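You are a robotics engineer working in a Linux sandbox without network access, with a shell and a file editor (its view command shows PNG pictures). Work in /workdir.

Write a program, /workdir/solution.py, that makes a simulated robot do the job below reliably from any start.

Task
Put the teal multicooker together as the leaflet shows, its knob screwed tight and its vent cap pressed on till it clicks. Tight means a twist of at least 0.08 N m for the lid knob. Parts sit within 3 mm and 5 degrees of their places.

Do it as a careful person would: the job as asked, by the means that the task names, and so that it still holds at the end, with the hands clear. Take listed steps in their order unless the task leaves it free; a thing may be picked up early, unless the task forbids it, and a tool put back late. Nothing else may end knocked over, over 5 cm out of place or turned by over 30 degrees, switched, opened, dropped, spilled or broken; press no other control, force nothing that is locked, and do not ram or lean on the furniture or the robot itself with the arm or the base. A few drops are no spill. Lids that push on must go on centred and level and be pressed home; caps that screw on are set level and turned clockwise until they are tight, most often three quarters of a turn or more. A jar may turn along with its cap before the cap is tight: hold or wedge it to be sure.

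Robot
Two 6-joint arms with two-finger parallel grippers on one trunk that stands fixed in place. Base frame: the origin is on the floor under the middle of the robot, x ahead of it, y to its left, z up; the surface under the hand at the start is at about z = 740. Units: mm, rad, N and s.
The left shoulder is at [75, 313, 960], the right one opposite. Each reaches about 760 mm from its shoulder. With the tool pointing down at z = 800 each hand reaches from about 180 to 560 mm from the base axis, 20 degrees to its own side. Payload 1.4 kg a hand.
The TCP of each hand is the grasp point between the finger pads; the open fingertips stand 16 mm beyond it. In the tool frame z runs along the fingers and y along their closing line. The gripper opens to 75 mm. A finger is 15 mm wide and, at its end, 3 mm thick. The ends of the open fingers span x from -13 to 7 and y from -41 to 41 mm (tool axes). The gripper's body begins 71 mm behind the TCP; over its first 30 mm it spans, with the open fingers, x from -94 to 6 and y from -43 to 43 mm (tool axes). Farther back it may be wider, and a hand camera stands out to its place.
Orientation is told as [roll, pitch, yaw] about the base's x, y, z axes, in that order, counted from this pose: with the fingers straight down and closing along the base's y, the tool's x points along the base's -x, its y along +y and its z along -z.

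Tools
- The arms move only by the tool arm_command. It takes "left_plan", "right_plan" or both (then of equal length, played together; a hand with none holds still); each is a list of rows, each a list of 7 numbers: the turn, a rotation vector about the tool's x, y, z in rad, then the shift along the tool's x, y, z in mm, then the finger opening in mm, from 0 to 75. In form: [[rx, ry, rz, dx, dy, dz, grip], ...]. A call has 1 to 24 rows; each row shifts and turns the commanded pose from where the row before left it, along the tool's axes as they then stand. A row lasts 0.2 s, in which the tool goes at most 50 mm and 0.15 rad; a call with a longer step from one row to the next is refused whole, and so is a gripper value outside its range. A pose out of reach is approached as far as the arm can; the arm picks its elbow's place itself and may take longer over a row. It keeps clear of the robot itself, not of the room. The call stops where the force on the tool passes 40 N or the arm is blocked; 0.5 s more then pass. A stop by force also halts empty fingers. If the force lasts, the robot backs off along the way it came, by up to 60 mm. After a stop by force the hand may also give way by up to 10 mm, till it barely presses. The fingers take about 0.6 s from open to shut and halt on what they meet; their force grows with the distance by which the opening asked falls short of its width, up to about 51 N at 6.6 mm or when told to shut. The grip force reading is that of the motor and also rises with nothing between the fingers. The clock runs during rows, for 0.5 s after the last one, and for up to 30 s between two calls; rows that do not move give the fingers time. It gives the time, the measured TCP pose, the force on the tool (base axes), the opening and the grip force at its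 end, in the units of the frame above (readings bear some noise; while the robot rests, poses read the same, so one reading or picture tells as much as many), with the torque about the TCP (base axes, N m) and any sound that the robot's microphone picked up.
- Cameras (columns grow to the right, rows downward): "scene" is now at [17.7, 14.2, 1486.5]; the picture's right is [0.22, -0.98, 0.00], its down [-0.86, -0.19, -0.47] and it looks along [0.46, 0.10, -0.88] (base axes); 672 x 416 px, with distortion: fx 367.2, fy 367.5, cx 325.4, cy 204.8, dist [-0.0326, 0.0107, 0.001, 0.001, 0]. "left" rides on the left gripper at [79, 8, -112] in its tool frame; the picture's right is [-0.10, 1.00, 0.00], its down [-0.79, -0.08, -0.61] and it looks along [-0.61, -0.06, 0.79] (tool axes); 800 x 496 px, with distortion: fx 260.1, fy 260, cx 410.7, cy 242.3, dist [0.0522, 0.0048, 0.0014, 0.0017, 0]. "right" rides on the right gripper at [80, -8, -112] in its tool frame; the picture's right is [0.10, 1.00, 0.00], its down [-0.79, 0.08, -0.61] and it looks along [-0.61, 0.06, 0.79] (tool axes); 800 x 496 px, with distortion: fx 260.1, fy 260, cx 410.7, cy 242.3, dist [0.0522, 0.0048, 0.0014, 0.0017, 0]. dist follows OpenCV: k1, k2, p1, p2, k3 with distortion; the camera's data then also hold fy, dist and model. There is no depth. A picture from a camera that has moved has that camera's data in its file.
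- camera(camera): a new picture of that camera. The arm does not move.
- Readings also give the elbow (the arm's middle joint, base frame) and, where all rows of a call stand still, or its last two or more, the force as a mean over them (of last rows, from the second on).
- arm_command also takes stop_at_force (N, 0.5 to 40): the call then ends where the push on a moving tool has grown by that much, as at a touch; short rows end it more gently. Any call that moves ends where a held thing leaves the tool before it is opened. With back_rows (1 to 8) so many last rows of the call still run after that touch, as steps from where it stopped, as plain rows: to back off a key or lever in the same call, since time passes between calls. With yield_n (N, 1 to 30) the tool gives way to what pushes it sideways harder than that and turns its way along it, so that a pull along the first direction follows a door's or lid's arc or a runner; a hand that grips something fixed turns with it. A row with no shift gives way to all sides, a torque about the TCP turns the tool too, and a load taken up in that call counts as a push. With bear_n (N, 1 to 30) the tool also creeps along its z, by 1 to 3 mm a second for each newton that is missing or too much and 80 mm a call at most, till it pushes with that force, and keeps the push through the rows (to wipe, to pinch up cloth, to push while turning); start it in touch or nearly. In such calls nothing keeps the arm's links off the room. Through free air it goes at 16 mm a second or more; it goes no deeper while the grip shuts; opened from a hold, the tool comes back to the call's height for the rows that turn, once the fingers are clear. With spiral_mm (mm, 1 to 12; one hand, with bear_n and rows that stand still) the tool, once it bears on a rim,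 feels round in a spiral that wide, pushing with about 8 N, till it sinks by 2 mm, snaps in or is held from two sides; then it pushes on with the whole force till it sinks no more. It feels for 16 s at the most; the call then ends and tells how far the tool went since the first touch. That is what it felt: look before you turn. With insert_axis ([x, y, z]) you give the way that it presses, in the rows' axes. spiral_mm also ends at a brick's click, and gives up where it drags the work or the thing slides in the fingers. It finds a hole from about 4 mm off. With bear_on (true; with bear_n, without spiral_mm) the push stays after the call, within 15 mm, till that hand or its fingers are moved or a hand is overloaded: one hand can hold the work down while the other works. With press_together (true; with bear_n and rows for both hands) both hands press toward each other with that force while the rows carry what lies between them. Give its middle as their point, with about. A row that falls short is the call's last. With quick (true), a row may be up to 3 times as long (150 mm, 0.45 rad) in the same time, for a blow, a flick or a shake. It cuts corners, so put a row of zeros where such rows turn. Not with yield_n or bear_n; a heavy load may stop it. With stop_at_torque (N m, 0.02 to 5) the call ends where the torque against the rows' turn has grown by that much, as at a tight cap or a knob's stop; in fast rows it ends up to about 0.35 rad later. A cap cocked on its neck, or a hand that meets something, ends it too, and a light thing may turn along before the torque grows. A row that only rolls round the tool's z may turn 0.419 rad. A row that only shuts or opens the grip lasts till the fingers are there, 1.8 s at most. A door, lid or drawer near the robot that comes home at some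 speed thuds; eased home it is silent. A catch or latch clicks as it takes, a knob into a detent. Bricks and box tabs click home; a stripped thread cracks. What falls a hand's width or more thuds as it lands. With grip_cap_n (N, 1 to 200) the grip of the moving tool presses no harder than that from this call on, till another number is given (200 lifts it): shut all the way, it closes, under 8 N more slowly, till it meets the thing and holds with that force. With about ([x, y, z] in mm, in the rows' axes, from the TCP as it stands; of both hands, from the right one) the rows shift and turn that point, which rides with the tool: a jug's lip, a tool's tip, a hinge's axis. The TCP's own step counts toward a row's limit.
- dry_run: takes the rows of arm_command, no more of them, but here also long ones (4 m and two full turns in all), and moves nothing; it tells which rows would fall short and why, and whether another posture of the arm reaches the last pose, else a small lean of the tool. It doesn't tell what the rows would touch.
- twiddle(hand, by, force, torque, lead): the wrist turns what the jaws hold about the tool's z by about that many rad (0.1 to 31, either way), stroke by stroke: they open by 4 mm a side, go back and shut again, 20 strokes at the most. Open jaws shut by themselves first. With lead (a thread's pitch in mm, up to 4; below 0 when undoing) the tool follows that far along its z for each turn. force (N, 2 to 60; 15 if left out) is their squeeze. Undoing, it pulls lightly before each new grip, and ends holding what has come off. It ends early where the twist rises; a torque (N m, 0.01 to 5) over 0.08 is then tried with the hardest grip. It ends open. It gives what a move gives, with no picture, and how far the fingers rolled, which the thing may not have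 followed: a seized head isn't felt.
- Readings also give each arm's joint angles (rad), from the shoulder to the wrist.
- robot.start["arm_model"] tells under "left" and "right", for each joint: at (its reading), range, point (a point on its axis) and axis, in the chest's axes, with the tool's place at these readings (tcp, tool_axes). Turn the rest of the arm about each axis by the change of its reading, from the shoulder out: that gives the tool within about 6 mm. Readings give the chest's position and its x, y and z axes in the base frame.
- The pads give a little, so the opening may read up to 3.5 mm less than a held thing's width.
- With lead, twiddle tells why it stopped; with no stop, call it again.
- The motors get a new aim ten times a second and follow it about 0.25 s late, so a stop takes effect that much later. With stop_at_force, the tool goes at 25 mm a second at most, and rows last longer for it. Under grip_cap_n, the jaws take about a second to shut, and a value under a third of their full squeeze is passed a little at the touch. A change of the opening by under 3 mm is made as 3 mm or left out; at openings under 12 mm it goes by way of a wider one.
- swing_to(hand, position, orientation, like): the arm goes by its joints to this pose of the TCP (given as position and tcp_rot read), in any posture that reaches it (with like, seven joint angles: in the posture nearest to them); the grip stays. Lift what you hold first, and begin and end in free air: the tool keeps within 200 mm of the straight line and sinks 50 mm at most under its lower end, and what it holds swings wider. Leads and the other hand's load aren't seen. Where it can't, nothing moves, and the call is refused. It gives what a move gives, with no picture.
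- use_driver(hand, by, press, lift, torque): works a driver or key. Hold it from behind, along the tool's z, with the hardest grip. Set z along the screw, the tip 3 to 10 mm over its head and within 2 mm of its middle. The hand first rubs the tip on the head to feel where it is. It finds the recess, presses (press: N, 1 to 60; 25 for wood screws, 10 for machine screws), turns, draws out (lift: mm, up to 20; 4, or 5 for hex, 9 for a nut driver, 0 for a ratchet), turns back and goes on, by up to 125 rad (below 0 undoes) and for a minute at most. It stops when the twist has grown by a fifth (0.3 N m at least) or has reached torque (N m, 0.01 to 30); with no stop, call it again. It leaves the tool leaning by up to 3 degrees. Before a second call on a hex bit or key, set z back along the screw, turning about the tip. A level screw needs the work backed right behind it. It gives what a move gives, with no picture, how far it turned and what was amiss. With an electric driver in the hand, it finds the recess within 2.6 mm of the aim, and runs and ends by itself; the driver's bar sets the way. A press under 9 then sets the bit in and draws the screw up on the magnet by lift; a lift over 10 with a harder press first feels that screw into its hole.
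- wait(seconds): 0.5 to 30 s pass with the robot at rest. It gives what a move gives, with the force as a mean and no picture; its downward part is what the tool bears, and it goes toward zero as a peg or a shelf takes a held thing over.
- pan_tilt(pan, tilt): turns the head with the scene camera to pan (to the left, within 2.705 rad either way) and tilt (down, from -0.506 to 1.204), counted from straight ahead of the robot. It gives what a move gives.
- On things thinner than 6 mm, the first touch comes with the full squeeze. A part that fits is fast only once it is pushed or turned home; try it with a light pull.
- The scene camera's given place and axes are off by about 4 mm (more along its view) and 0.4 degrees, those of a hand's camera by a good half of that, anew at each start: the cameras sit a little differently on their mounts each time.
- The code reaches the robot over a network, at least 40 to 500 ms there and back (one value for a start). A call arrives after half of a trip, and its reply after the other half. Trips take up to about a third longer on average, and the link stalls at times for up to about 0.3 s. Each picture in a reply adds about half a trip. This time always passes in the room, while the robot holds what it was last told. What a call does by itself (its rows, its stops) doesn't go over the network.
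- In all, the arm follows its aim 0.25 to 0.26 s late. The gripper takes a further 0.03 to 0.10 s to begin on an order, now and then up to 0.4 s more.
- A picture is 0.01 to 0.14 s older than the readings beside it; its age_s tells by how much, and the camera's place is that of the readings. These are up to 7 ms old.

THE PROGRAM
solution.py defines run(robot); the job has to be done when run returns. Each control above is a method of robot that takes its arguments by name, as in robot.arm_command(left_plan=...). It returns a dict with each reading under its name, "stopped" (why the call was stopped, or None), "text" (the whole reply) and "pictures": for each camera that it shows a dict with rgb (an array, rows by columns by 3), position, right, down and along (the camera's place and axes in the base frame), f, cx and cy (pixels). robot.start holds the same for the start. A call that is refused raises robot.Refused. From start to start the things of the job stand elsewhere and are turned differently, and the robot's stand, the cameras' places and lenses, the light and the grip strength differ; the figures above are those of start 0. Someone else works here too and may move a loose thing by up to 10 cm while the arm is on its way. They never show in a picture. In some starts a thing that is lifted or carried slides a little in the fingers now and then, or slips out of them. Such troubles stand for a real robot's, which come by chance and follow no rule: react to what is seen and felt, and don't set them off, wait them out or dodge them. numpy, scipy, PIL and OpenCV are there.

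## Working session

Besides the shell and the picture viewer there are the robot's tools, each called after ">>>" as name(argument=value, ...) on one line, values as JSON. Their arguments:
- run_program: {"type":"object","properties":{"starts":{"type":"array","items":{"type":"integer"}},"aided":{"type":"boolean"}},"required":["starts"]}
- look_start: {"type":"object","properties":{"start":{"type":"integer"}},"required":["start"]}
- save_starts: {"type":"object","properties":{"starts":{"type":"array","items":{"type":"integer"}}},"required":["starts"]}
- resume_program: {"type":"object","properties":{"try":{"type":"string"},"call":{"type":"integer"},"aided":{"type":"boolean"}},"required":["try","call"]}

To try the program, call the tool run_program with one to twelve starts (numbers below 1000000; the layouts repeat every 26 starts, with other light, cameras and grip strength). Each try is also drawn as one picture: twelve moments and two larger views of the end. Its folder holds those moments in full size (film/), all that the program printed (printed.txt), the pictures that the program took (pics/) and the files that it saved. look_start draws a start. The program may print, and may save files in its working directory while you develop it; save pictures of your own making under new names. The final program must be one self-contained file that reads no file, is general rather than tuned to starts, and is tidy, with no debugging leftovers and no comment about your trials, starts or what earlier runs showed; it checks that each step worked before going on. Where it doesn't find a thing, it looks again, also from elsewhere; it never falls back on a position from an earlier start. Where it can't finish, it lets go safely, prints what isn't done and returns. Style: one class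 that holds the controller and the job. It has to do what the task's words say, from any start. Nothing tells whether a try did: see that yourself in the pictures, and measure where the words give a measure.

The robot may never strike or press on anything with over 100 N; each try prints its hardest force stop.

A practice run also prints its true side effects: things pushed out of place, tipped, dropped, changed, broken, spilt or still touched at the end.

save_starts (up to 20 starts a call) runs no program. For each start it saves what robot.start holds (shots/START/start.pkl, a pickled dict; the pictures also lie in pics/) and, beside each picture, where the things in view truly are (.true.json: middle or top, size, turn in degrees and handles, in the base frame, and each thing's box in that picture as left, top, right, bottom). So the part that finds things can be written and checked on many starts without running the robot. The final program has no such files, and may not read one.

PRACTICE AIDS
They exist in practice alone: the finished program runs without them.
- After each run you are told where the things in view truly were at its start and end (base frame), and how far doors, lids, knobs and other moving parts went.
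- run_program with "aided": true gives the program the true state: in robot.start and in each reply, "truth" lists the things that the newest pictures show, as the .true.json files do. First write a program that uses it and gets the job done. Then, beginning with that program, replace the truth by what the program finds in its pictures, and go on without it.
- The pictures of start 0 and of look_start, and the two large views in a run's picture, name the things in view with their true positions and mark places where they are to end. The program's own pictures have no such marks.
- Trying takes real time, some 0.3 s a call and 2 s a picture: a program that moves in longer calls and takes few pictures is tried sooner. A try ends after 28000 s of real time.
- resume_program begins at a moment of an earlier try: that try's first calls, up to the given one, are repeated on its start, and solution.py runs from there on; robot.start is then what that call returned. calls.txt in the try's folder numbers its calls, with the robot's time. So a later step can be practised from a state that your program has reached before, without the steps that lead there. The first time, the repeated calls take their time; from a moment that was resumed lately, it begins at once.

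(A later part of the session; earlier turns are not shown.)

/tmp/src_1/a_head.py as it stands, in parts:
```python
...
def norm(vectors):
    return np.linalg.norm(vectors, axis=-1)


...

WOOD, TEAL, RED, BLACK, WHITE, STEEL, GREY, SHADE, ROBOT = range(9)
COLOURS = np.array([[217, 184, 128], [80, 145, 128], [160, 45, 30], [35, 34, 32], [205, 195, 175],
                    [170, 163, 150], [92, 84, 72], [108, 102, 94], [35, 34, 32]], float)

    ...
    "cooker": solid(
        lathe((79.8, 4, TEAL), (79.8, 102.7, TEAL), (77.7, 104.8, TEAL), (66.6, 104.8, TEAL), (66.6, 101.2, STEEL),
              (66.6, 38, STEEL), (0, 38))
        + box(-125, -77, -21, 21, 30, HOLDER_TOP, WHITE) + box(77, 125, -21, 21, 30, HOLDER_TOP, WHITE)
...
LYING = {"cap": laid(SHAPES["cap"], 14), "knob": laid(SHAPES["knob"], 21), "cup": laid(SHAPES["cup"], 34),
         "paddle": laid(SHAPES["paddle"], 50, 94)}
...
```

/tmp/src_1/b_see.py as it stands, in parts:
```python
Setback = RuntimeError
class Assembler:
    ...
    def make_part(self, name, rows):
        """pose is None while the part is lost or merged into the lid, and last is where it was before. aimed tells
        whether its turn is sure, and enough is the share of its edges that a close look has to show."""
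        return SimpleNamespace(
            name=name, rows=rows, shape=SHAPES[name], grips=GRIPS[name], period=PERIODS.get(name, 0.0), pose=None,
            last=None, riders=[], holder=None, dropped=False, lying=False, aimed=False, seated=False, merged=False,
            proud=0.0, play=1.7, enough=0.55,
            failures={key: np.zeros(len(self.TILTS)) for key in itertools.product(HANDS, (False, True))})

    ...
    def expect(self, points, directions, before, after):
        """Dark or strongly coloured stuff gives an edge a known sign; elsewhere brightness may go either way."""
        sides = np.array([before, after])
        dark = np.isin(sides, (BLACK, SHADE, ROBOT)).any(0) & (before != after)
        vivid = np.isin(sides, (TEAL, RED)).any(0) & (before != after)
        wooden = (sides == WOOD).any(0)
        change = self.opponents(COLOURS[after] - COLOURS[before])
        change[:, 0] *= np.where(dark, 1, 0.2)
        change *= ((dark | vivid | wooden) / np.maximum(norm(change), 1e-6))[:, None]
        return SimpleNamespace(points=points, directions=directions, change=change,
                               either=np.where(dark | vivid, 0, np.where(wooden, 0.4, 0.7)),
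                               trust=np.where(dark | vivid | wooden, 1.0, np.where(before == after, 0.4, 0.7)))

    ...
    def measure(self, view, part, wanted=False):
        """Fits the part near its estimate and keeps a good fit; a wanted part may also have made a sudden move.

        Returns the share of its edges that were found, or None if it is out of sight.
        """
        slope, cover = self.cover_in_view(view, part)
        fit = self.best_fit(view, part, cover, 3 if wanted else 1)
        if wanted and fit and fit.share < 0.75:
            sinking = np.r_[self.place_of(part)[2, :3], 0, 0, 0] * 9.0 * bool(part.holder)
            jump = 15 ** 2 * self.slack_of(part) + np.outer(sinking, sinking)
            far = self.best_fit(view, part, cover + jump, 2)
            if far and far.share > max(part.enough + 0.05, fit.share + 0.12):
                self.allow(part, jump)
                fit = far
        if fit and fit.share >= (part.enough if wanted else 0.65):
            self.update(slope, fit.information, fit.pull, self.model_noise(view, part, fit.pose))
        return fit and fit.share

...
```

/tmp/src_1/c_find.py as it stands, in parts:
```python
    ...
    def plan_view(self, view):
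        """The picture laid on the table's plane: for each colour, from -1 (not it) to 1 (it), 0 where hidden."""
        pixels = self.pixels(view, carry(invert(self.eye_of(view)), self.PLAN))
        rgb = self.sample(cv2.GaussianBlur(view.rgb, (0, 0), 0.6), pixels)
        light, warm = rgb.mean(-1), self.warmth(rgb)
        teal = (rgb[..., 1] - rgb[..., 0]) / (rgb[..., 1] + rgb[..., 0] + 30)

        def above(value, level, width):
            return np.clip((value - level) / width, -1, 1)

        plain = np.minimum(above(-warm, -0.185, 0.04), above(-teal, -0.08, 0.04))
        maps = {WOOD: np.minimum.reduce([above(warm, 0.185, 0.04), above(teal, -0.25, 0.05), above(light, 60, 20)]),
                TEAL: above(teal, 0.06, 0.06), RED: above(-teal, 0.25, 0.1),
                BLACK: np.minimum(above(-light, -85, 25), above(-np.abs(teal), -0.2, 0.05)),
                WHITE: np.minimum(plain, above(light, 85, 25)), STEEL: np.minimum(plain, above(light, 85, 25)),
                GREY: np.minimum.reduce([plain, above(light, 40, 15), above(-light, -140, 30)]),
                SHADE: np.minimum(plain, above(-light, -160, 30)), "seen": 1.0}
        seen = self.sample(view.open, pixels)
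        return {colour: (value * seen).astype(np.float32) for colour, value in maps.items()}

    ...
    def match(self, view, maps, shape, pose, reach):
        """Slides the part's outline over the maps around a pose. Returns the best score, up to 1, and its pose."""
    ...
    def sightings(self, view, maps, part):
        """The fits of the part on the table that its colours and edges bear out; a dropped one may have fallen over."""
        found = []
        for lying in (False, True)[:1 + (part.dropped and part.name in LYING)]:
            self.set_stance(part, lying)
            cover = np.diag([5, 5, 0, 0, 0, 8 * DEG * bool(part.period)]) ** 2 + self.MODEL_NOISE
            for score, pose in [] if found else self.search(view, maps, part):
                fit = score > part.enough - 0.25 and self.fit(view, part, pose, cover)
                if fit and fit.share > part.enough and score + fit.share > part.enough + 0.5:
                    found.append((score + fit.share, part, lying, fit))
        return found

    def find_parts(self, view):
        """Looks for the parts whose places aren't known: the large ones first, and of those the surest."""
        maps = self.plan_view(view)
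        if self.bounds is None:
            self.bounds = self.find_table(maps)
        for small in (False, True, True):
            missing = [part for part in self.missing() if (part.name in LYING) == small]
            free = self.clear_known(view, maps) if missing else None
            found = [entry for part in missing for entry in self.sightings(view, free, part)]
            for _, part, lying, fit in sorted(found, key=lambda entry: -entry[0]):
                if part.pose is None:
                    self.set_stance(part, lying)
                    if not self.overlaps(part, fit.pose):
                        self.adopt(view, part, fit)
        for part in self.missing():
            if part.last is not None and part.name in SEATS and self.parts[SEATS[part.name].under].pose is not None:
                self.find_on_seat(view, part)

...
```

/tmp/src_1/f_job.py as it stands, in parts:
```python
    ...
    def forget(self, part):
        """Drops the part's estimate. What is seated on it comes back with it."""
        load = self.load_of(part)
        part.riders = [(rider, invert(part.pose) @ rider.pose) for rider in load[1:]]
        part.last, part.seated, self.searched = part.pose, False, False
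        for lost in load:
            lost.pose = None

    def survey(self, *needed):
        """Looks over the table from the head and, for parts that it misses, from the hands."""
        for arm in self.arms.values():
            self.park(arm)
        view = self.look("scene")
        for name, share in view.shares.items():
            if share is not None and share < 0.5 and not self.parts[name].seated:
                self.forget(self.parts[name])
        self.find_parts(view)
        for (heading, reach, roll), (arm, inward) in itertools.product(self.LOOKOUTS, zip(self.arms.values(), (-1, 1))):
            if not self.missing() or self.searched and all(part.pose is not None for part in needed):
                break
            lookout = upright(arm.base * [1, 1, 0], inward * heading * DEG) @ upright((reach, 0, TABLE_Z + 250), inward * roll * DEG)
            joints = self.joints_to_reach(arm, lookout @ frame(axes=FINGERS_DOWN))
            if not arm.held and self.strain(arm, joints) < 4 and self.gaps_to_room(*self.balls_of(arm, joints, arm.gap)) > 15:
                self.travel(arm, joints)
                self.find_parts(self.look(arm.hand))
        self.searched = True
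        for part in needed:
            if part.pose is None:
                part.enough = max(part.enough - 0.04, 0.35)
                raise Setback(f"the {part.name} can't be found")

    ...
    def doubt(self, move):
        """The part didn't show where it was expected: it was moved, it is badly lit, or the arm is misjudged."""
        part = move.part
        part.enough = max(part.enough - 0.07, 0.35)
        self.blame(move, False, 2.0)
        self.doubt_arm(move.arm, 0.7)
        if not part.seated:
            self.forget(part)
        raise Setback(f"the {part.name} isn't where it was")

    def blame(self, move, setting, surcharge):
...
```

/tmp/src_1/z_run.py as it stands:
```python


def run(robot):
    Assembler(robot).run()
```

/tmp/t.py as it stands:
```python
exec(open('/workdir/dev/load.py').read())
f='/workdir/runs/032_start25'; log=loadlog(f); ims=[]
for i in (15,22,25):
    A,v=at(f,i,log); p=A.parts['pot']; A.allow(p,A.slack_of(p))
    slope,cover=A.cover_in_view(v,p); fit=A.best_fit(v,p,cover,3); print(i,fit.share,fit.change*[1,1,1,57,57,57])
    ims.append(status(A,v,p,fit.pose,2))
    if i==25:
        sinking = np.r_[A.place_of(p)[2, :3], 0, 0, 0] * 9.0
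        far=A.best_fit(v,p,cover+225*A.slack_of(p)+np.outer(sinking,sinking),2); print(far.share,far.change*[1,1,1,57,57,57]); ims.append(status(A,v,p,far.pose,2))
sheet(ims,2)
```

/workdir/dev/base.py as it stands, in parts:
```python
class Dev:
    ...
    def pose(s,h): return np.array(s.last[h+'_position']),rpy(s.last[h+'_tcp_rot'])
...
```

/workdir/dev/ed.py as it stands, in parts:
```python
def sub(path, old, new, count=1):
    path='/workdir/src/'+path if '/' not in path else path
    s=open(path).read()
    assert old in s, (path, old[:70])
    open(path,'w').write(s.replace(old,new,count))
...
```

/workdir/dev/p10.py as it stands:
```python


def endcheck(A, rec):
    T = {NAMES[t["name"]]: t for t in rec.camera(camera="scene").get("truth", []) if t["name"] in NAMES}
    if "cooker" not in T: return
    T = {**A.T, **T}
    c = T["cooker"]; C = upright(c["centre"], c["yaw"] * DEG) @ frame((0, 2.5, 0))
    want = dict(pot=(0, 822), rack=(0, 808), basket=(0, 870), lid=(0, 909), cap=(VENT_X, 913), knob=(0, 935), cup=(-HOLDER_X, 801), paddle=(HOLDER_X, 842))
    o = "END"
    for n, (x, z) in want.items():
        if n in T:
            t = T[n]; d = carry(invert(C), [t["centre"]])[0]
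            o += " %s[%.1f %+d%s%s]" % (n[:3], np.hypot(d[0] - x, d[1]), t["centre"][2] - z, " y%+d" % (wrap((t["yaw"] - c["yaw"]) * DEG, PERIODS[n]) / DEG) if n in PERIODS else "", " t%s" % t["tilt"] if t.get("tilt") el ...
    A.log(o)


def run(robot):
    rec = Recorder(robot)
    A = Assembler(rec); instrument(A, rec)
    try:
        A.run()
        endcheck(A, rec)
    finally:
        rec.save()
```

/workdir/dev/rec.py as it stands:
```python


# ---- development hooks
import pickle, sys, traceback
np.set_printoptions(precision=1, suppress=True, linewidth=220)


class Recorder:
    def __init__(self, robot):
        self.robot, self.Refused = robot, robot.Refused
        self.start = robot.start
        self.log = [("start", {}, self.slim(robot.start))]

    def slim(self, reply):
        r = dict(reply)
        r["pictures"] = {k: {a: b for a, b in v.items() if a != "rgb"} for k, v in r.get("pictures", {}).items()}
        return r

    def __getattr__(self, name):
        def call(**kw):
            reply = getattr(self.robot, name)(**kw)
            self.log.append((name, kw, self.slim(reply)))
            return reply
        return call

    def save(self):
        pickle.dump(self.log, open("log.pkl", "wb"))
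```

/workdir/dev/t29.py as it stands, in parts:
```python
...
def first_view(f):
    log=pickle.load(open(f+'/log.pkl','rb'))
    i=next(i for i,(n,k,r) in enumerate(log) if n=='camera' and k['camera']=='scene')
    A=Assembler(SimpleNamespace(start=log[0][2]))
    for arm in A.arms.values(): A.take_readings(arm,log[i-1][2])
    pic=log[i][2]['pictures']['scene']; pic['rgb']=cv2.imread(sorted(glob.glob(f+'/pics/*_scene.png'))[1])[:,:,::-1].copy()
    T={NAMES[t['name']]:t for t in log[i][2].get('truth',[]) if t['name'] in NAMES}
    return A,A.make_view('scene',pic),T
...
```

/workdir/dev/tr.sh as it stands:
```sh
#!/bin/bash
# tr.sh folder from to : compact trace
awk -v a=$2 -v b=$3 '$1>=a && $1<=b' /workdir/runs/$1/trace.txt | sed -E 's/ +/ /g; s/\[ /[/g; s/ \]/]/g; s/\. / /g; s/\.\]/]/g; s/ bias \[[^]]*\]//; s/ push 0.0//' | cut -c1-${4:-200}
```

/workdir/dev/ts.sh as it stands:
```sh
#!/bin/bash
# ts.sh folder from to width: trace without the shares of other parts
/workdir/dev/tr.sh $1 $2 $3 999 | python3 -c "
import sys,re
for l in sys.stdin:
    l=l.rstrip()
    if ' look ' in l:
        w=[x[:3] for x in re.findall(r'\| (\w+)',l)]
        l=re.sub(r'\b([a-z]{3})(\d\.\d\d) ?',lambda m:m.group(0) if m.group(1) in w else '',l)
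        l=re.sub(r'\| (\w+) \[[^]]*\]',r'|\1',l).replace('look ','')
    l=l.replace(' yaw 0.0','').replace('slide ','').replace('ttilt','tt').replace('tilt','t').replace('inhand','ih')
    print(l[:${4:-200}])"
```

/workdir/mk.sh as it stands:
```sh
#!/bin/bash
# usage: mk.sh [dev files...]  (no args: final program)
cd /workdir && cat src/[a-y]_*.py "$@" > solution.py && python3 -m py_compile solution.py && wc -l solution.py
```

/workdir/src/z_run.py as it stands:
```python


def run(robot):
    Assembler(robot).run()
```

View /workdir/v.png

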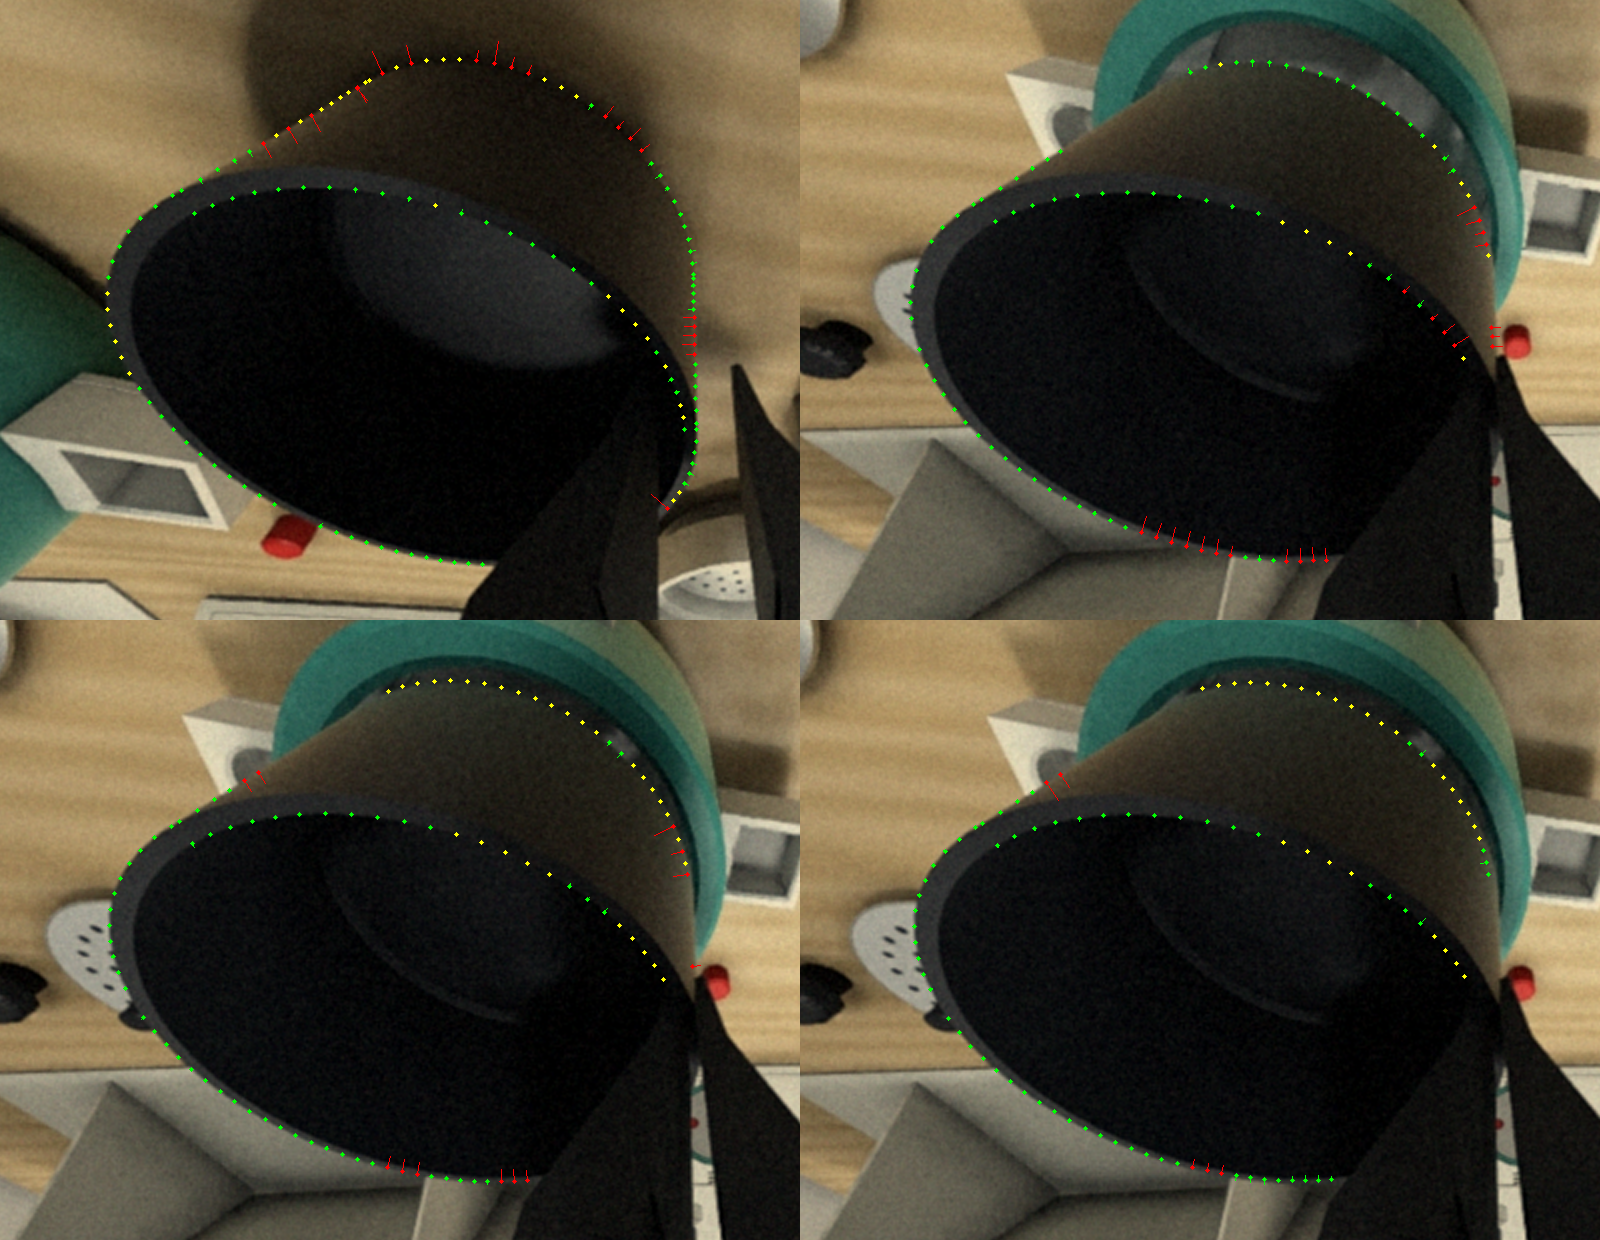

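```bash
cd /workdir; cat > dev/shares.py <<'EOF'
import sys,re,collections,numpy as np
S=collections.defaultdict(list)
for f in sys.argv[1:]:
    for l in open(f+'/trace.txt'):
        m=re.match(r'\s*(\d+) look (left|right) (.*)',l)
        if not m: continue
        sh=dict((a,float(b)) for a,b in re.findall(r'\b([a-z]{3})(\d\.\d\d)',m.group(3).split('|')[0]))
        for seg in m.group(3).split('|')[1:]:
            n=seg.split()[0]
            if n[:3] in sh: S[n,'held' if 'inhand' in seg else 'seated' if ' off ' in seg else 'loose'].append((sh[n[:3]],f.split('/')[-1]+':'+m.group(1)))
for k in sorted(S):
    v=sorted(S[k]); x=np.array([a for a,b in v]); print('%-7s %-6s n%4d'%(*k,len(x)),'p2,10,50',np.percentile(x,[2,10,50]).round(2),'<.55: %d'%(x<.55).sum(),' '.join('%.2f@%s'%(a,b.replace('_start','s')) for a,b in v[:4]))
EOF
python3 dev/shares.py runs/024* runs/027* runs/028* runs/032*119
```

```text
basket  held   n 110 p2,10,50 [0.61 0.75 0.9 ] <.55: 0 0.59@028s27:118 0.61@028s27:116 0.61@028s27:120 0.62@028s17:121
basket  loose  n  68 p2,10,50 [0.74 0.83 0.9 ] <.55: 1 0.13@027s13:131 0.73@028s27:109 0.77@028s17:114 0.80@024s21:127
basket  seated n  79 p2,10,50 [0.62 0.82 0.97] <.55: 1 0.52@024s22:421 0.60@027s13:502 0.64@024s18:432 0.71@024s14:390
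cap     held   n 128 p2,10,50 [0.64 0.77 0.93] <.55: 1 0.46@028s31:202 0.60@027s16:204 0.62@028s32:176 0.66@028s32:187
cap     loose  n  65 p2,10,50 [0.24 0.85 0.96] <.55: 2 0.02@024s16:175 0.04@024s16:180 0.75@028s27:191 0.84@028s29:189
cap     seated n  84 p2,10,50 [0.76 0.91 0.98] <.55: 0 0.69@024s15:194 0.74@028s17:225 0.77@024s23:225 0.80@028s29:215
cooker  held   n  48 p2,10,50 [0.62 0.67 0.77] <.55: 1 0.12@028s36:61 0.65@032s119:13 0.66@024s23:26 0.67@024s23:30
cooker  loose  n 986 p2,10,50 [0.42 0.55 0.73] <.55: 92 0.25@024s21:6 0.26@028s17:173 0.30@028s31:166 0.31@024s15:450
cup     held   n 147 p2,10,50 [0.48 0.62 0.77] <.55: 5 0.42@024s20:459 0.44@024s18:454 0.46@024s18:479 0.48@024s18:469
cup     loose  n  84 p2,10,50 [0.58 0.67 0.78] <.55: 1 0.04@028s15:414 0.55@024s20:431 0.60@024s20:433 0.61@024s17:460
cup     seated n  21 p2,10,50 [0.68 0.78 0.88] <.55: 0 0.64@024s20:462 0.74@024s15:474 0.78@024s22:455 0.78@028s29:488
knob    held   n 302 p2,10,50 [0.8  0.83 0.91] <.55: 0 0.62@028s29:262 0.68@024s18:409 0.70@024s22:255 0.77@024s22:384
knob    loose  n  66 p2,10,50 [0.24 0.89 0.94] <.55: 3 0.03@024s22:231 0.19@024s22:241 0.37@024s22:236 0.82@028s27:242
knob    seated n 606 p2,10,50 [0.81 0.87 0.93] <.55: 0 0.75@024s23:283 0.76@024s23:312 0.76@024s24:359 0.76@024s24:375
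lid     held   n 133 p2,10,50 [0.64 0.68 0.79] <.55: 0 0.59@032s119:177 0.60@032s119:165 0.63@032s119:161 0.64@024s17:199
lid     loose  n  89 p2,10,50 [0.72 0.77 0.88] <.55: 1 0.15@024s17:176 0.72@032s119:153 0.72@032s119:155 0.73@028s29:158
lid     seated n 870 p2,10,50 [0.78 0.86 0.93] <.55: 6 0.37@032s119:211 0.38@032s119:259 0.47@032s119:250 0.52@032s119:198
paddle  held   n 134 p2,10,50 [0.63 0.7  0.86] <.55: 2 0.53@027s16:493 0.53@028s27:553 0.61@024s16:473 0.64@028s17:454
paddle  loose  n  86 p2,10,50 [0.56 0.64 0.76] <.55: 1 0.54@028s27:507 0.56@028s27:474 0.56@028s27:517 0.57@028s27:515
paddle  seated n  20 p2,10,50 [0.73 0.78 0.88] <.55: 0 0.73@028s27:605 0.74@028s32:713 0.78@028s31:510 0.84@024s21:515
pot     held   n 113 p2,10,50 [0.57 0.61 0.72] <.55: 1 0.47@028s27:28 0.56@024s13:22 0.57@024s13:18 0.57@028s31:44
pot     loose  n  74 p2,10,50 [0.49 0.58 0.68] <.55: 3 0.08@024s19:35 0.47@024s21:48 0.52@028s27:15 0.55@028s27:12
pot     seated n 153 p2,10,50 [0.36 0.44 0.7 ] <.55: 30 0.30@024s20:135 0.32@028s29:130 0.35@027s13:149 0.36@024s23:133
rack    held   n  95 p2,10,50 [0.77 0.85 0.89] <.55: 0 0.60@032s119:82 0.66@032s119:84 0.79@028s27:74 0.82@028s27:77
rack    loose  n  75 p2,10,50 [0.73 0.88 0.93] <.55: 1 0.45@028s32:41 0.67@032s119:68 0.80@024s13:68 0.81@032s119:70
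rack    seated n  24 p2,10,50 [0.58 0.74 0.84] <.55: 1 0.48@024s20:113 0.70@024s20:104 0.74@032s119:101 0.75@024s20:111
```

```bash
cd /workdir; cat dev/ed.py; grep -h "slipped\|missed" runs/0[23]*/trace.txt | sort | uniq -c | sort -rn | head -20; grep -l "slipped" runs/0[23]*/trace.txt
```

```text
def sub(path, old, new, count=1):
    path='/workdir/src/'+path if '/' not in path else path
    s=open(path).read()
    assert old in s, (path, old[:70])
    open(path,'w').write(s.replace(old,new,count))
def cut(path, first, last, new):
    """Replaces from the text `first` up to (not including) the text `last` (None: the end)."""
    path='/workdir/src/'+path if '/' not in path else path
    s=open(path).read(); a=s.index(first); b=len(s) if last is None else s.index(last,a+1)
    open(path,'w').write(s[:a]+new+s[b:])
      1 433 RECOVER the paddle slipped out of the fingers
      1 153 RECOVER Setback: the lid slipped out of the fingers.
      1 100 RECOVER the rack slipped out of the fingers
      1  19 RECOVER Setback: the pot slipped out of the fingers.
      1  14 RECOVER the pot slipped out of the fingers
runs/020_start6/trace.txt
runs/021_start6/trace.txt
runs/024_start13/trace.txt
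runs/024_start14/trace.txt
```

```bash
cd /workdir; for x in "020_start6" "021_start6" "024_start13" "024_start14"; do for n in $(grep slipped runs/$x/trace.txt | awk '{print $1}'); do echo "== $x $n"; dev/ts.sh $x $((n-4)) $((n+6)) 150; sed -n "$((n-1)),$((n+2))p" runs/$x/calls.txt | cut -c1-110; done; done 2>&1 | head -90
```

```text
== 020_start6 433
429 l miss [-0.4 -0.1 -0.7] push -0.0
430 left pad0.63 |paddle ERR [-2.9 2 0.1] tt 0 dyaw 2
431 fingers 0 44.3
432 left pad0.72 |paddle ih [56.2 -0.1 99] [-0.1 0.3 -0.1] ERR [-2.9 2 -0.3] tt 0 dyaw 2
433 TEXT stopped in row 2 (left hand): the held thing left the tool; the commanded pose is now the measured one ['stopped in row 2 (left hand): the he
433 RECOVER the paddle slipped out of the fingers
436 scene 
437 travel left [2.6 49.7 97.8 123.8 156 -1.4]
438 left 
432 807.8 s camera
433 810.3 s arm_command
434 811.8 s arm_command
435 816.7 s arm_command
== 021_start6 14
 10 l miss [1.1 -0.2 0.6]
 11 left pot0.62 |pot ERR [-1.2 10.9 0.5] tt 0
 12 fingers 0 2.9
 13 left pot0.61 |pot ih [8.1 -64.7 87.1] [0.6 -0 -0.1] ERR [-2.2 9.9 0.2] tt 1
 14 TEXT stopped in row 3 (left hand): the held thing left the tool; the commanded pose is now the measured one ['stopped in row 3 (left hand): the he
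 14 RECOVER the pot slipped out of the fingers
 17 scene 
 17 FOUND scene pot [306.9 362.7 740] t 0 share 0.96 [308.0, 352.0, 782.0]
 17 TAKE pot left cost 4.3 heading 30 kind 1 t 8 spot None yaw 15 t 27
 18 travel left [-46.8 -4.9 229.2 69 154.7 0.8]
 19 left pot0.77 |pot ERR [-1.2 10.7 0.5] tt 0
 20 l miss [1.9 0.7 0.7]
13 45.4 s camera
14 47.7 s arm_command
15 49.2 s arm_command
16 53.7 s arm_command
== 021_start6 100
 96 left rac0.60 |rack off [-1.1 0.8 -0.1] t 0.4 ERR [-4.2 4.7 3.8] tt 0
 97 l miss [-0.8 -0.1 -0.3] push -0.0
 98 fingers 0 14.8
 99 left rac0.75 |rack off [-2.2 0 -0.1] t 0.6 ih [9.7 0.1 47.4] [0.2 -0 -0.1] ERR [-4.2 5.1 3.8] tt 0
100 TEXT stopped in row 9 (left hand): the held thing left the tool; the commanded pose is now the measured one ['stopped in row 9 (left hand): the he
100 RECOVER the rack slipped out of the fingers
103 scene 
104 travel left [3.2 49 99.7 122.5 155.8 -0.9]
105 left 
99 180.2 s camera
100 183.9 s arm_command
101 185.4 s arm_command
102 189.9 s arm_command
== 024_start13 153
149 fingers 0 21.0
150 left lid0.72 |lid ih [14.4 0 31.7] [-0.3 -0.2 -0.8] ERR [-0.1 2.4 0.2] tt 0 dyaw 2
151 l miss [-2 4.2 -13] push 1.0
152 l miss [0.9 2.2 -4.5] push 1.0
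153 TEXT stopped in row 1 (left hand): the held thing left the tool; the commanded pose is now the measured one ['stopped in row 1 (left hand): the he
153 FORGET lid
153 RECOVER Setback: the lid slipped out of the fingers.
157 scene 
157 ONSEAT scene lid None False
158 travel left [2.1 56.1 89.6 133.3 156.9 -3.7]
159 left
159 ONSEAT left lid None False
152 227.8 s arm_command
153 228.8 s arm_command
154 230.0 s arm_command
155 235.8 s arm_command
== 024_start14 19
 15 l miss [-1.7 -0.1 -1.8]
 16 l miss [-0.5 0.3 -0.5]
 17 fingers 0 3.2
 18 left pot0.71 |pot ih [8.3 -65.2 85.2] [0.7 0.1 -0.1] ERR [1.3 1.7 0.1] tt 1
 19 TEXT stopped in row 3 (left hand): the held thing left the tool; the commanded pose is now the measured one ['stopped in row 3 (left hand): the he
 19 FORGET pot
 19 RECOVER Setback: the pot slipped out of the fingers.
 22 scene 
 22 FOUND scene pot [347.5 398.7 740] t 0 share 0.98 [345.0, 394.0, 782.0]
 22 TAKE pot left cost 5.6 heading 30 kind 1 t 8 spot None yaw 60 t 41
 23 travel left [-53.1 15.8 206.8 73.3 154.4 -4.8]
 24 left pot0.77 |pot ERR [2 3.5 0.5] tt 0
 25 l miss [0.4 0.5 2.9]
18 58.6 s camera
19 60.6 s arm_command
20 61.8 s arm_command
21 66.2 s arm_command
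```

```bash
cd /workdir; cat > /tmp/e.py <<'EOF'
exec(open('/workdir/dev/ed.py').read())
sub('a_head.py','''WOOD, TEAL, RED, BLACK, WHITE, STEEL, GREY, SHADE, ROBOT = range(9)
COLOURS = np.array([[217, 184, 128], [80, 145, 128], [160, 45, 30], [35, 34, 32], [205, 195, 175],
                    [170, 163, 150], [92, 84, 72], [108, 102, 94], [35, 34, 32]], float)''','''WOOD, TEAL, RED, BLACK, WHITE, STEEL, LINING, GREY, SHADE, ROBOT = range(10)
COLOURS = np.array([[217, 184, 128], [80, 145, 128], [160, 45, 30], [35, 34, 32], [205, 195, 175], [170, 163, 150],
                    [170, 163, 150], [92, 84, 72], [108, 102, 94], [35, 34, 32]], float)''')
sub('a_head.py','''(66.6, 104.8, TEAL), (66.6, 101.2, STEEL),
              (66.6, 38, STEEL), (0, 38))''','''(66.6, 104.8, TEAL), (66.6, 101.2, LINING),
              (66.6, 38, LINING), (0, 38))''')
sub('b_see.py','''        """Dark or strongly coloured stuff gives an edge a known sign; elsewhere brightness may go either way."""''',
'''        """Dark or strongly coloured stuff gives an edge a known sign; elsewhere brightness may go either way. The
        cooker's lining mirrors a dark part, which then hardly shows against it."""''')
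sub('b_see.py','''        return SimpleNamespace(points=points, directions=directions, change=change,
                               either=np.where(dark | vivid, 0, np.where(wooden, 0.4, 0.7)),
                               trust=np.where(dark | vivid | wooden, 1.0, np.where(before == after, 0.4, 0.7)))''','''        faint = (before == after) | dark & (sides == LINING).any(0)
        return SimpleNamespace(points=points, directions=directions, change=change,
                               either=np.select([dark | vivid, wooden], [0, 0.4], 0.7),
                               trust=np.select([faint, dark | vivid | wooden], [0.4, 1.0], 0.7))''')
sub('b_see.py','far.share > max(part.enough + 0.05, fit.share + 0.12)','far.share > max(part.enough + 0.05, fit.share + 0.15)')
sub('c_find.py','''                WHITE: np.minimum(plain, above(light, 85, 25)), STEEL: np.minimum(plain, above(light, 85, 25)),
''','''                **dict.fromkeys((WHITE, STEEL, LINING), np.minimum(plain, above(light, 85, 25))),
''')
sub('c_find.py','''        """Looks for the parts whose places aren't known: the large ones first, and of those the surest."""''',
'''        """Looks for the parts whose places aren't known: first those that no other can pass for, the surest first."""''')
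sub('c_find.py','''        for small in (False, True, True):
            missing = [part for part in self.missing() if (part.name in LYING) == small]''','''        small = ("cap", "knob", "cup", "paddle")
        for names in (("cooker", "pot", "rack", "lid"), ("basket",), small, small):
            missing = [part for part in self.missing() if part.name in names]''')
sub('c_find.py','''                fit = score > part.enough - 0.25 and self.fit(view, part, pose, cover)''','''                refuted = sum(norm(pose[:2, 3] - place) < 25 for place in part.refuted) > 1
                fit = score > part.enough - 0.25 and not refuted and self.fit(view, part, pose, cover)''')
sub('b_see.py','''last=None, riders=[], holder=None,''','''last=None, refuted=[], riders=[], holder=None,''')
sub('b_see.py','''proud=0.0, play=1.7, enough=0.55,''','''proud=0.0, play=1.7, enough=0.5 if name == "pot" else 0.55,''')
sub('b_see.py','''        """pose is None while the part is lost or merged into the lid, and last is where it was before. aimed tells
        whether its turn is sure, and enough is the share of its edges that a close look has to show."""''','''        """pose is None while the part is lost or merged into the lid, and last is where it was before. aimed tells
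        whether its turn is sure, enough is the share of its edges that a close look has to show, and refuted lists
        the places where that failed."""''')
sub('f_job.py','''        if not part.seated:
            self.forget(part)
        raise Setback(f"the {part.name} isn't where it was")''','''        if not part.seated:
            part.refuted.append(part.pose[:2, 3])
            self.forget(part)
        raise Setback(f"the {part.name} isn't where it was")''')
sub('f_job.py','''                part.enough = max(part.enough - 0.04, 0.35)
''','''                part.enough, part.refuted = max(part.enough - 0.04, 0.35), []
''')
EOF
python3 /tmp/e.py; python3 /tmp/t.py; cat > dev/t30.py <<'EOF'
"""finder on the first survey picture of run folders"""
import sys; argv=sys.argv; sys.argv=argv[:1]
exec(open('/workdir/dev/t29.py').read())
for f in argv[1:]:
    A,v,T=first_view(f); t=time.time(); A.find_parts(v); o=os.path.basename(f)[4:]
    for n,p in A.parts.items():
        if p.pose is None: o+=' %s?'%n+('' if n in T else '(hidden)')
        elif n in T and norm(p.pose[:2,3]-T[n]['centre'][:2])>25: o+=' WRONG-'+n
    print(o,'%.0fs'%(time.time()-t),end='; ',flush=True)
EOF
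(python3 dev/t30.py runs/032* runs/028* runs/027* runs/020_start[12]* > /tmp/a.txt &  python3 dev/t30.py runs/024* runs/020_start[4-9]* > /tmp/b.txt; wait); cat /tmp/a.txt /tmp/b.txt
```

```text
15 0.5858823251655172 [-0.  -0.3  0.6  0.1  0.1  0. ]
22 0.6526099003906289 [ 0.1 -0.   0.1 -0.  -0.  -0. ]
25 0.6586861140717274 [-0.3  0.  -0.   0.1  0.3  0. ]
0.7248365870543921 [ 0.2 -1.3 -1.  -0.4  0.2  0. ]
start119 3s; start25 3s; start15 3s; start17 3s; start25 3s; start27 3s; start29 2s; start31 3s; start32 3s; start36 cup? 4s; start13 3s; start16 2s; start1 2s; start10 cup? 4s; start2 3s; start13 3s; start14 3s; start15 3s; start16 2s; start17 3s; start18 3s; start19 3s; start20 3s; start21 3s; start22 3s; start23 paddle? 3s; start24 2s; start4 2s; start6 2s; start7 2s; start8 3s; start9 2s; 
```

```bash
cd /workdir; ./mk.sh src/z_run.py
```

```text
1930 solution.py
```

>>> run_program(starts=[1013,1017])

```text
start 1013: the program ran to its end; ended at 696 s after 484 calls; force stops 0; side effects: none; picture: runs/033_start1013/film.png
truly, at the start (base frame, mm): mini multicooker middle [431.0, 85.0, 792.0], turned -100.0 degrees; inner pot middle [380.0, 308.0, 782.0], turned -89.0 degrees; steam rack middle [550.0, -175.0, 765.0], turned 94.0 degrees; steamer basket middle [558.0, 436.0, 763.0], turned 81.0 degrees; steel lid middle [334.0, -167.0, 763.0], turned -170.0 degrees; drip cup middle [433.0, 442.0, 766.0], turned -173.0 degrees; rice paddle middle [504.0, 317.0, 807.0], turned -48.0 degrees; vent cap middle [563.0, 170.0, 749.0], turned -2.0 degrees; lid knob middle [553.0, -273.0, 755.0], turned 87.0 degrees; rice cooker cord middle [604.0, 738.0, 922.0]
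truly, at the end (base frame, mm): mini multicooker middle [431.0, 85.0, 792.0], turned -100.0 degrees; inner pot middle [432.0, 85.0, 822.0], turned -159.0 degrees; steamer basket middle [433.0, 85.0, 870.0], turned 12.0 degrees; steel lid middle [434.0, 85.0, 909.0], turned -100.0 degrees; drip cup middle [452.0, 188.0, 801.0], turned 80.0 degrees; rice paddle middle [416.0, -18.0, 842.0], turned -100.0 degrees; vent cap middle [426.0, 42.0, 913.0], turned -12.0 degrees; lid knob middle [434.0, 85.0, 935.0], turned 137.0 degrees
Setback: the pot isn't where it was.
The multicooker is together.

start 1017: the program ran to its end; ended at 1030 s after 542 calls; force stops 0; side effects: none; picture: runs/033_start1017/film.png
truly, at the start (base frame, mm): mini multicooker middle [525.0, 34.0, 792.0], turned -7.0 degrees; inner pot middle [431.0, 326.0, 782.0], turned 97.0 degrees; steam rack middle [618.0, -186.0, 765.0], turned -41.0 degrees; steamer basket middle [614.0, 289.0, 763.0], turned -124.0 degrees; steel lid middle [441.0, -186.0, 763.0], turned 176.0 degrees; drip cup middle [376.0, 202.0, 766.0], turned 64.0 degrees; rice paddle middle [471.0, 470.0, 807.0], turned 150.0 degrees; vent cap middle [579.0, -347.0, 749.0], turned 103.0 degrees; lid knob middle [523.0, -334.0, 755.0], turned -32.0 degrees
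truly, at the end (base frame, mm): mini multicooker middle [422.0, 56.0, 792.0], turned 76.0 degrees; inner pot middle [418.0, 57.0, 822.0], turned 33.0 degrees; steamer basket middle [418.0, 58.0, 870.0], turned 177.0 degrees; steel lid middle [419.0, 57.0, 909.0], turned 76.0 degrees; drip cup middle [394.0, -44.0, 801.0], turned 77.0 degrees; rice paddle middle [446.0, 157.0, 842.0], turned 76.0 degrees; vent cap middle [430.0, 99.0, 913.0], turned 134.0 degrees; lid knob middle [419.0, 57.0, 935.0], turned 13.0 degrees
Setback: the cooker isn't where it was.
The multicooker is together.
```

```bash
cd /workdir; cp solution.py final_v1.py; ls runs/033_start1013; ./mk.sh dev/rec.py dev/dbg.py dev/p10.py
```

```text
calls.txt
film
film.png
pics
printed.txt
solution.py
2055 solution.py
```

>>> run_program(starts=[109,105,111,127,148,154,139,114], aided=true)

```text
start 109: the program ran to its end; ended at 852 s after 519 calls; force stops 0; side effects: none; picture: runs/034_start109/film.png
truly, at the start (base frame, mm): mini multicooker middle [441.0, -10.0, 792.0], turned 174.0 degrees; inner pot middle [325.0, 348.0, 782.0], turned -74.0 degrees; steam rack middle [532.0, -295.0, 765.0], turned -105.0 degrees; steamer basket middle [520.0, 246.0, 763.0], turned -103.0 degrees; steel lid middle [346.0, -301.0, 763.0], turned -42.0 degrees; drip cup middle [396.0, 189.0, 766.0], turned 121.0 degrees; rice paddle middle [498.0, 371.0, 807.0], turned 46.0 degrees; vent cap middle [554.0, -431.0, 749.0], turned -113.0 degrees; lid knob middle [444.0, -441.0, 755.0], turned 52.0 degrees; rice cooker cord middle [604.0, 638.0, 922.0]
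truly, at the end (base frame, mm): mini multicooker middle [338.0, 47.0, 792.0], turned 119.0 degrees; inner pot middle [336.0, 45.0, 822.0], turned -162.0 degrees; steamer basket middle [336.0, 45.0, 870.0], turned -153.0 degrees; steel lid middle [337.0, 46.0, 909.0], turned 119.0 degrees; drip cup middle [386.0, -46.0, 801.0], turned -151.0 degrees; rice paddle middle [287.0, 137.0, 842.0], turned 118.0 degrees; vent cap middle [316.0, 84.0, 913.0], turned -55.0 degrees; lid knob middle [337.0, 46.0, 935.0], turned 110.0 degrees
Setback: the pot isn't where it was.
Setback: the pot slipped out of the fingers.
The multicooker is together.

start 105: the program ran to its end; ended at 771 s after 524 calls; force stops 0; side effects: none; picture: runs/034_start105/film.png
truly, at the start (base frame, mm): mini multicooker middle [500.0, 149.0, 792.0], turned 4.0 degrees; inner pot middle [425.0, 359.0, 782.0], turned -77.0 degrees; steam rack middle [635.0, -114.0, 765.0], turned -106.0 degrees; steamer basket middle [619.0, 361.0, 763.0], turned -35.0 degrees; steel lid middle [461.0, -156.0, 763.0], turned -16.0 degrees; drip cup middle [375.0, 493.0, 766.0], turned -80.0 degrees; rice paddle middle [442.0, 542.0, 807.0], turned 55.0 degrees; vent cap middle [680.0, 2.0, 749.0], turned 158.0 degrees; lid knob middle [514.0, -348.0, 755.0], turned -16.0 degrees
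truly, at the end (base frame, mm): mini multicooker middle [413.0, 165.0, 792.0], turned -61.0 degrees; inner pot middle [415.0, 167.0, 822.0], turned -92.0 degrees; steamer basket middle [415.0, 167.0, 870.0], turned -82.0 degrees; steel lid middle [416.0, 167.0, 909.0], turned -61.0 degrees; drip cup middle [365.0, 257.0, 801.0], turned -153.0 degrees; rice paddle middle [467.0, 76.0, 842.0], turned 119.0 degrees; vent cap middle [437.0, 129.0, 913.0], turned -174.0 degrees; lid knob middle [416.0, 167.0, 935.0], turned 44.0 degrees
The multicooker is together.

start 111: the program ran to its end; ended at 848 s after 485 calls; force stops 0; side effects: none; picture: runs/034_start111/film.png
truly, at the start (base frame, mm): mini multicooker middle [464.0, 65.0, 792.0], turned 5.0 degrees; inner pot middle [362.0, 343.0, 782.0], turned 99.0 degrees; steam rack middle [541.0, -244.0, 765.0], turned -86.0 degrees; steamer basket middle [538.0, 285.0, 763.0], turned -96.0 degrees; steel lid middle [351.0, -169.0, 763.0], turned 27.0 degrees; drip cup middle [579.0, 417.0, 766.0], turned 154.0 degrees; rice paddle middle [494.0, 432.0, 807.0], turned -149.0 degrees; vent cap middle [379.0, -333.0, 749.0], turned -29.0 degrees; lid knob middle [482.0, -101.0, 755.0], turned -20.0 degrees; rice cooker plug middle [524.0, 670.0, 963.0], turned 90.0 degrees; rice cooker cord middle [604.0, 688.0, 922.0]
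truly, at the end (base frame, mm): mini multicooker middle [347.0, 103.0, 792.0], turned -75.0 degrees; inner pot middle [349.0, 103.0, 822.0], turned 83.0 degrees; steamer basket middle [350.0, 104.0, 870.0], turned -127.0 degrees; steel lid middle [349.0, 104.0, 909.0], turned -75.0 degrees; drip cup middle [322.0, 204.0, 801.0], turned 15.0 degrees; rice paddle middle [378.0, 4.0, 842.0], turned 106.0 degrees; vent cap middle [361.0, 63.0, 913.0], turned 34.0 degrees; lid knob middle [349.0, 104.0, 935.0], turned 11.0 degrees
The multicooker is together.

start 127: the program ran to its end; ended at 941 s after 564 calls; force stops 0; side effects: none; picture: runs/034_start127/film.png
truly, at the start (base frame, mm): mini multicooker middle [485.0, 71.0, 792.0], turned -177.0 degrees; inner pot middle [366.0, 361.0, 782.0], turned -91.0 degrees; steam rack middle [551.0, -214.0, 765.0], turned -4.0 degrees; steamer basket middle [547.0, 253.0, 763.0], turned -95.0 degrees; steel lid middle [358.0, -159.0, 763.0], turned 49.0 degrees; drip cup middle [569.0, 398.0, 766.0], turned 60.0 degrees; rice paddle middle [423.0, 250.0, 807.0], turned 85.0 degrees; vent cap middle [400.0, -327.0, 749.0], turned 13.0 degrees; lid knob middle [536.0, -63.0, 755.0], turned 137.0 degrees; rice cooker cord middle [604.0, 688.0, 922.0]
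truly, at the end (base frame, mm): mini multicooker middle [342.0, 103.0, 792.0], turned -75.0 degrees; inner pot middle [345.0, 103.0, 822.0], turned 143.0 degrees; steamer basket middle [344.0, 104.0, 870.0], turned -67.0 degrees; steel lid middle [344.0, 104.0, 909.0], turned -76.0 degrees; drip cup middle [318.0, 204.0, 801.0], turned 14.0 degrees; rice paddle middle [372.0, 3.0, 842.0], turned 105.0 degrees; vent cap middle [355.0, 62.0, 913.0], turned 73.0 degrees; lid knob middle [344.0, 104.0, 935.0], turned 165.0 degrees
Setback: the cooker slipped out of the fingers.
Setback: the cooker isn't where it was.
Setback: the pot slipped out of the fingers.
Setback: the basket isn't where it was.
Setback: the paddle isn't where it was.
The multicooker is together.

start 148: the program ran to its end; ended at 1252 s after 778 calls; force stops 0; side effects: none; picture: runs/034_start148/film.png
truly, at the start (base frame, mm): mini multicooker middle [447.0, -30.0, 792.0], turned -90.0 degrees; inner pot middle [336.0, 217.0, 782.0], turned 89.0 degrees; steam rack middle [510.0, -266.0, 765.0], turned -118.0 degrees; steamer basket middle [529.0, 239.0, 763.0], turned 84.0 degrees; steel lid middle [321.0, -361.0, 763.0], turned -1.0 degrees; drip cup middle [306.0, 363.0, 766.0], turned 134.0 degrees; rice paddle middle [452.0, 358.0, 807.0], turned -148.0 degrees; vent cap middle [604.0, -63.0, 749.0], turned 110.0 degrees; lid knob middle [443.0, -428.0, 755.0], turned -56.0 degrees; rice cooker cord middle [604.0, 638.0, 922.0]
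truly, at the end (base frame, mm): mini multicooker middle [330.0, -41.0, 792.0], turned -134.0 degrees; inner pot middle [330.0, -42.0, 822.0], turned 89.0 degrees; steamer basket middle [331.0, -42.0, 870.0], turned 13.0 degrees; steel lid middle [331.0, -43.0, 909.0], turned -134.0 degrees; drip cup middle [404.0, 32.0, 801.0], turned -44.0 degrees; rice paddle middle [260.0, -117.0, 842.0], turned -134.0 degrees; vent cap middle [301.0, -74.0, 913.0], turned 153.0 degrees; lid knob middle [331.0, -43.0, 935.0], turned 4.0 degrees
Setback: the cup didn't go in.
Setback: the cup didn't go in.
Setback: the cup didn't go in.
The multicooker is together.

start 154: the program ran to its end; ended at 1085 s after 619 calls; force stops 0; side effects: none; picture: runs/034_start154/film.png
truly, at the start (base frame, mm): mini multicooker middle [374.0, 136.0, 792.0], turned 174.0 degrees; inner pot middle [325.0, 350.0, 782.0], turned -97.0 degrees; steam rack middle [525.0, -72.0, 765.0], turned -91.0 degrees; steamer basket middle [507.0, 345.0, 763.0], turned 8.0 degrees; steel lid middle [301.0, -128.0, 763.0], turned 165.0 degrees; drip cup middle [574.0, 486.0, 766.0], turned -38.0 degrees; rice paddle middle [361.0, 518.0, 807.0], turned 134.0 degrees; vent cap middle [590.0, -182.0, 749.0], turned 117.0 degrees; lid knob middle [462.0, -237.0, 755.0], turned 35.0 degrees; rice cooker plug middle [524.0, 770.0, 963.0], turned 90.0 degrees
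truly, at the end (base frame, mm): mini multicooker middle [349.0, 107.0, 792.0], turned -90.0 degrees; inner pot middle [351.0, 107.0, 822.0], turned 171.0 degrees; steamer basket middle [351.0, 107.0, 870.0], turned -24.0 degrees; steel lid middle [352.0, 106.0, 909.0], turned -92.0 degrees; drip cup middle [351.0, 211.0, 801.0], turned -180.0 degrees; rice paddle middle [352.0, 2.0, 842.0], turned 90.0 degrees; vent cap middle [350.0, 63.0, 913.0], turned 177.0 degrees; lid knob middle [352.0, 106.0, 935.0], turned 79.0 degrees
Setback: the cap isn't where it was.
The multicooker is together.

start 139: the program ran to its end; ended at 864 s after 581 calls; force stops 0; side effects: none; picture: runs/034_start139/film.png
truly, at the start (base frame, mm): mini multicooker middle [426.0, 110.0, 792.0], turned -99.0 degrees; inner pot middle [442.0, 365.0, 782.0], turned -94.0 degrees; steam rack middle [486.0, -323.0, 765.0], turned 107.0 degrees; steamer basket middle [334.0, 524.0, 763.0], turned 180.0 degrees; steel lid middle [472.0, -165.0, 763.0], turned 92.0 degrees; drip cup middle [559.0, 445.0, 766.0], turned 137.0 degrees; rice paddle middle [448.0, 470.0, 807.0], turned 104.0 degrees; vent cap middle [598.0, -235.0, 749.0], turned 147.0 degrees; lid knob middle [295.0, -275.0, 755.0], turned 25.0 degrees
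truly, at the end (base frame, mm): mini multicooker middle [426.0, 110.0, 792.0], turned -99.0 degrees; inner pot middle [428.0, 109.0, 822.0], turned -155.0 degrees; steamer basket middle [428.0, 110.0, 870.0], turned 84.0 degrees; steel lid middle [429.0, 110.0, 909.0], turned -99.0 degrees; drip cup middle [445.0, 213.0, 801.0], turned -10.0 degrees; rice paddle middle [413.0, 7.0, 842.0], turned 80.0 degrees; vent cap middle [423.0, 67.0, 913.0], turned -163.0 degrees; lid knob middle [429.0, 110.0, 935.0], turned 76.0 degrees
The multicooker is together.

start 114: the program ran to its end; ended at 932 s after 523 calls; force stops 0; side effects: none; picture: runs/034_start114/film.png
truly, at the start (base frame, mm): mini multicooker middle [569.0, 118.0, 792.0], turned -85.0 degrees; inner pot middle [366.0, 197.0, 782.0], turned -123.0 degrees; steam rack middle [594.0, -102.0, 765.0], turned -83.0 degrees; steamer basket middle [531.0, 399.0, 763.0], turned -71.0 degrees; steel lid middle [386.0, -114.0, 763.0], turned -97.0 degrees; drip cup middle [680.0, 502.0, 766.0], turned 133.0 degrees; rice paddle middle [419.0, 526.0, 807.0], turned -137.0 degrees; vent cap middle [516.0, -199.0, 749.0], turned 85.0 degrees; lid knob middle [479.0, -252.0, 755.0], turned 64.0 degrees
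truly, at the end (base frame, mm): mini multicooker middle [465.0, 74.0, 792.0], turned -179.0 degrees; inner pot middle [464.0, 71.0, 822.0], turned -94.0 degrees; steamer basket middle [465.0, 71.0, 870.0], turned -126.0 degrees; steel lid middle [466.0, 72.0, 909.0], turned -179.0 degrees; drip cup middle [680.0, 502.0, 766.0], turned 133.0 degrees; rice paddle middle [419.0, 526.0, 807.0], turned -137.0 degrees; vent cap middle [423.0, 72.0, 913.0], turned 119.0 degrees; lid knob middle [466.0, 72.0, 935.0], turned 96.0 degrees
Setback: the rack slipped out of the fingers.
Setback: the cap isn't where it was.
Setback: there is no way to move the cup.
Setback: there is no way to move the cup.
Setback: there is no way to move the cup.
Setback: there is no way to move the cup.
Setback: there is no way to move the cup.
Setback: there is no way to move the cup.
Setback: there is no way to move the cup.
Not done: putting the cup in its place, putting the paddle in its place, checking the whole.
```

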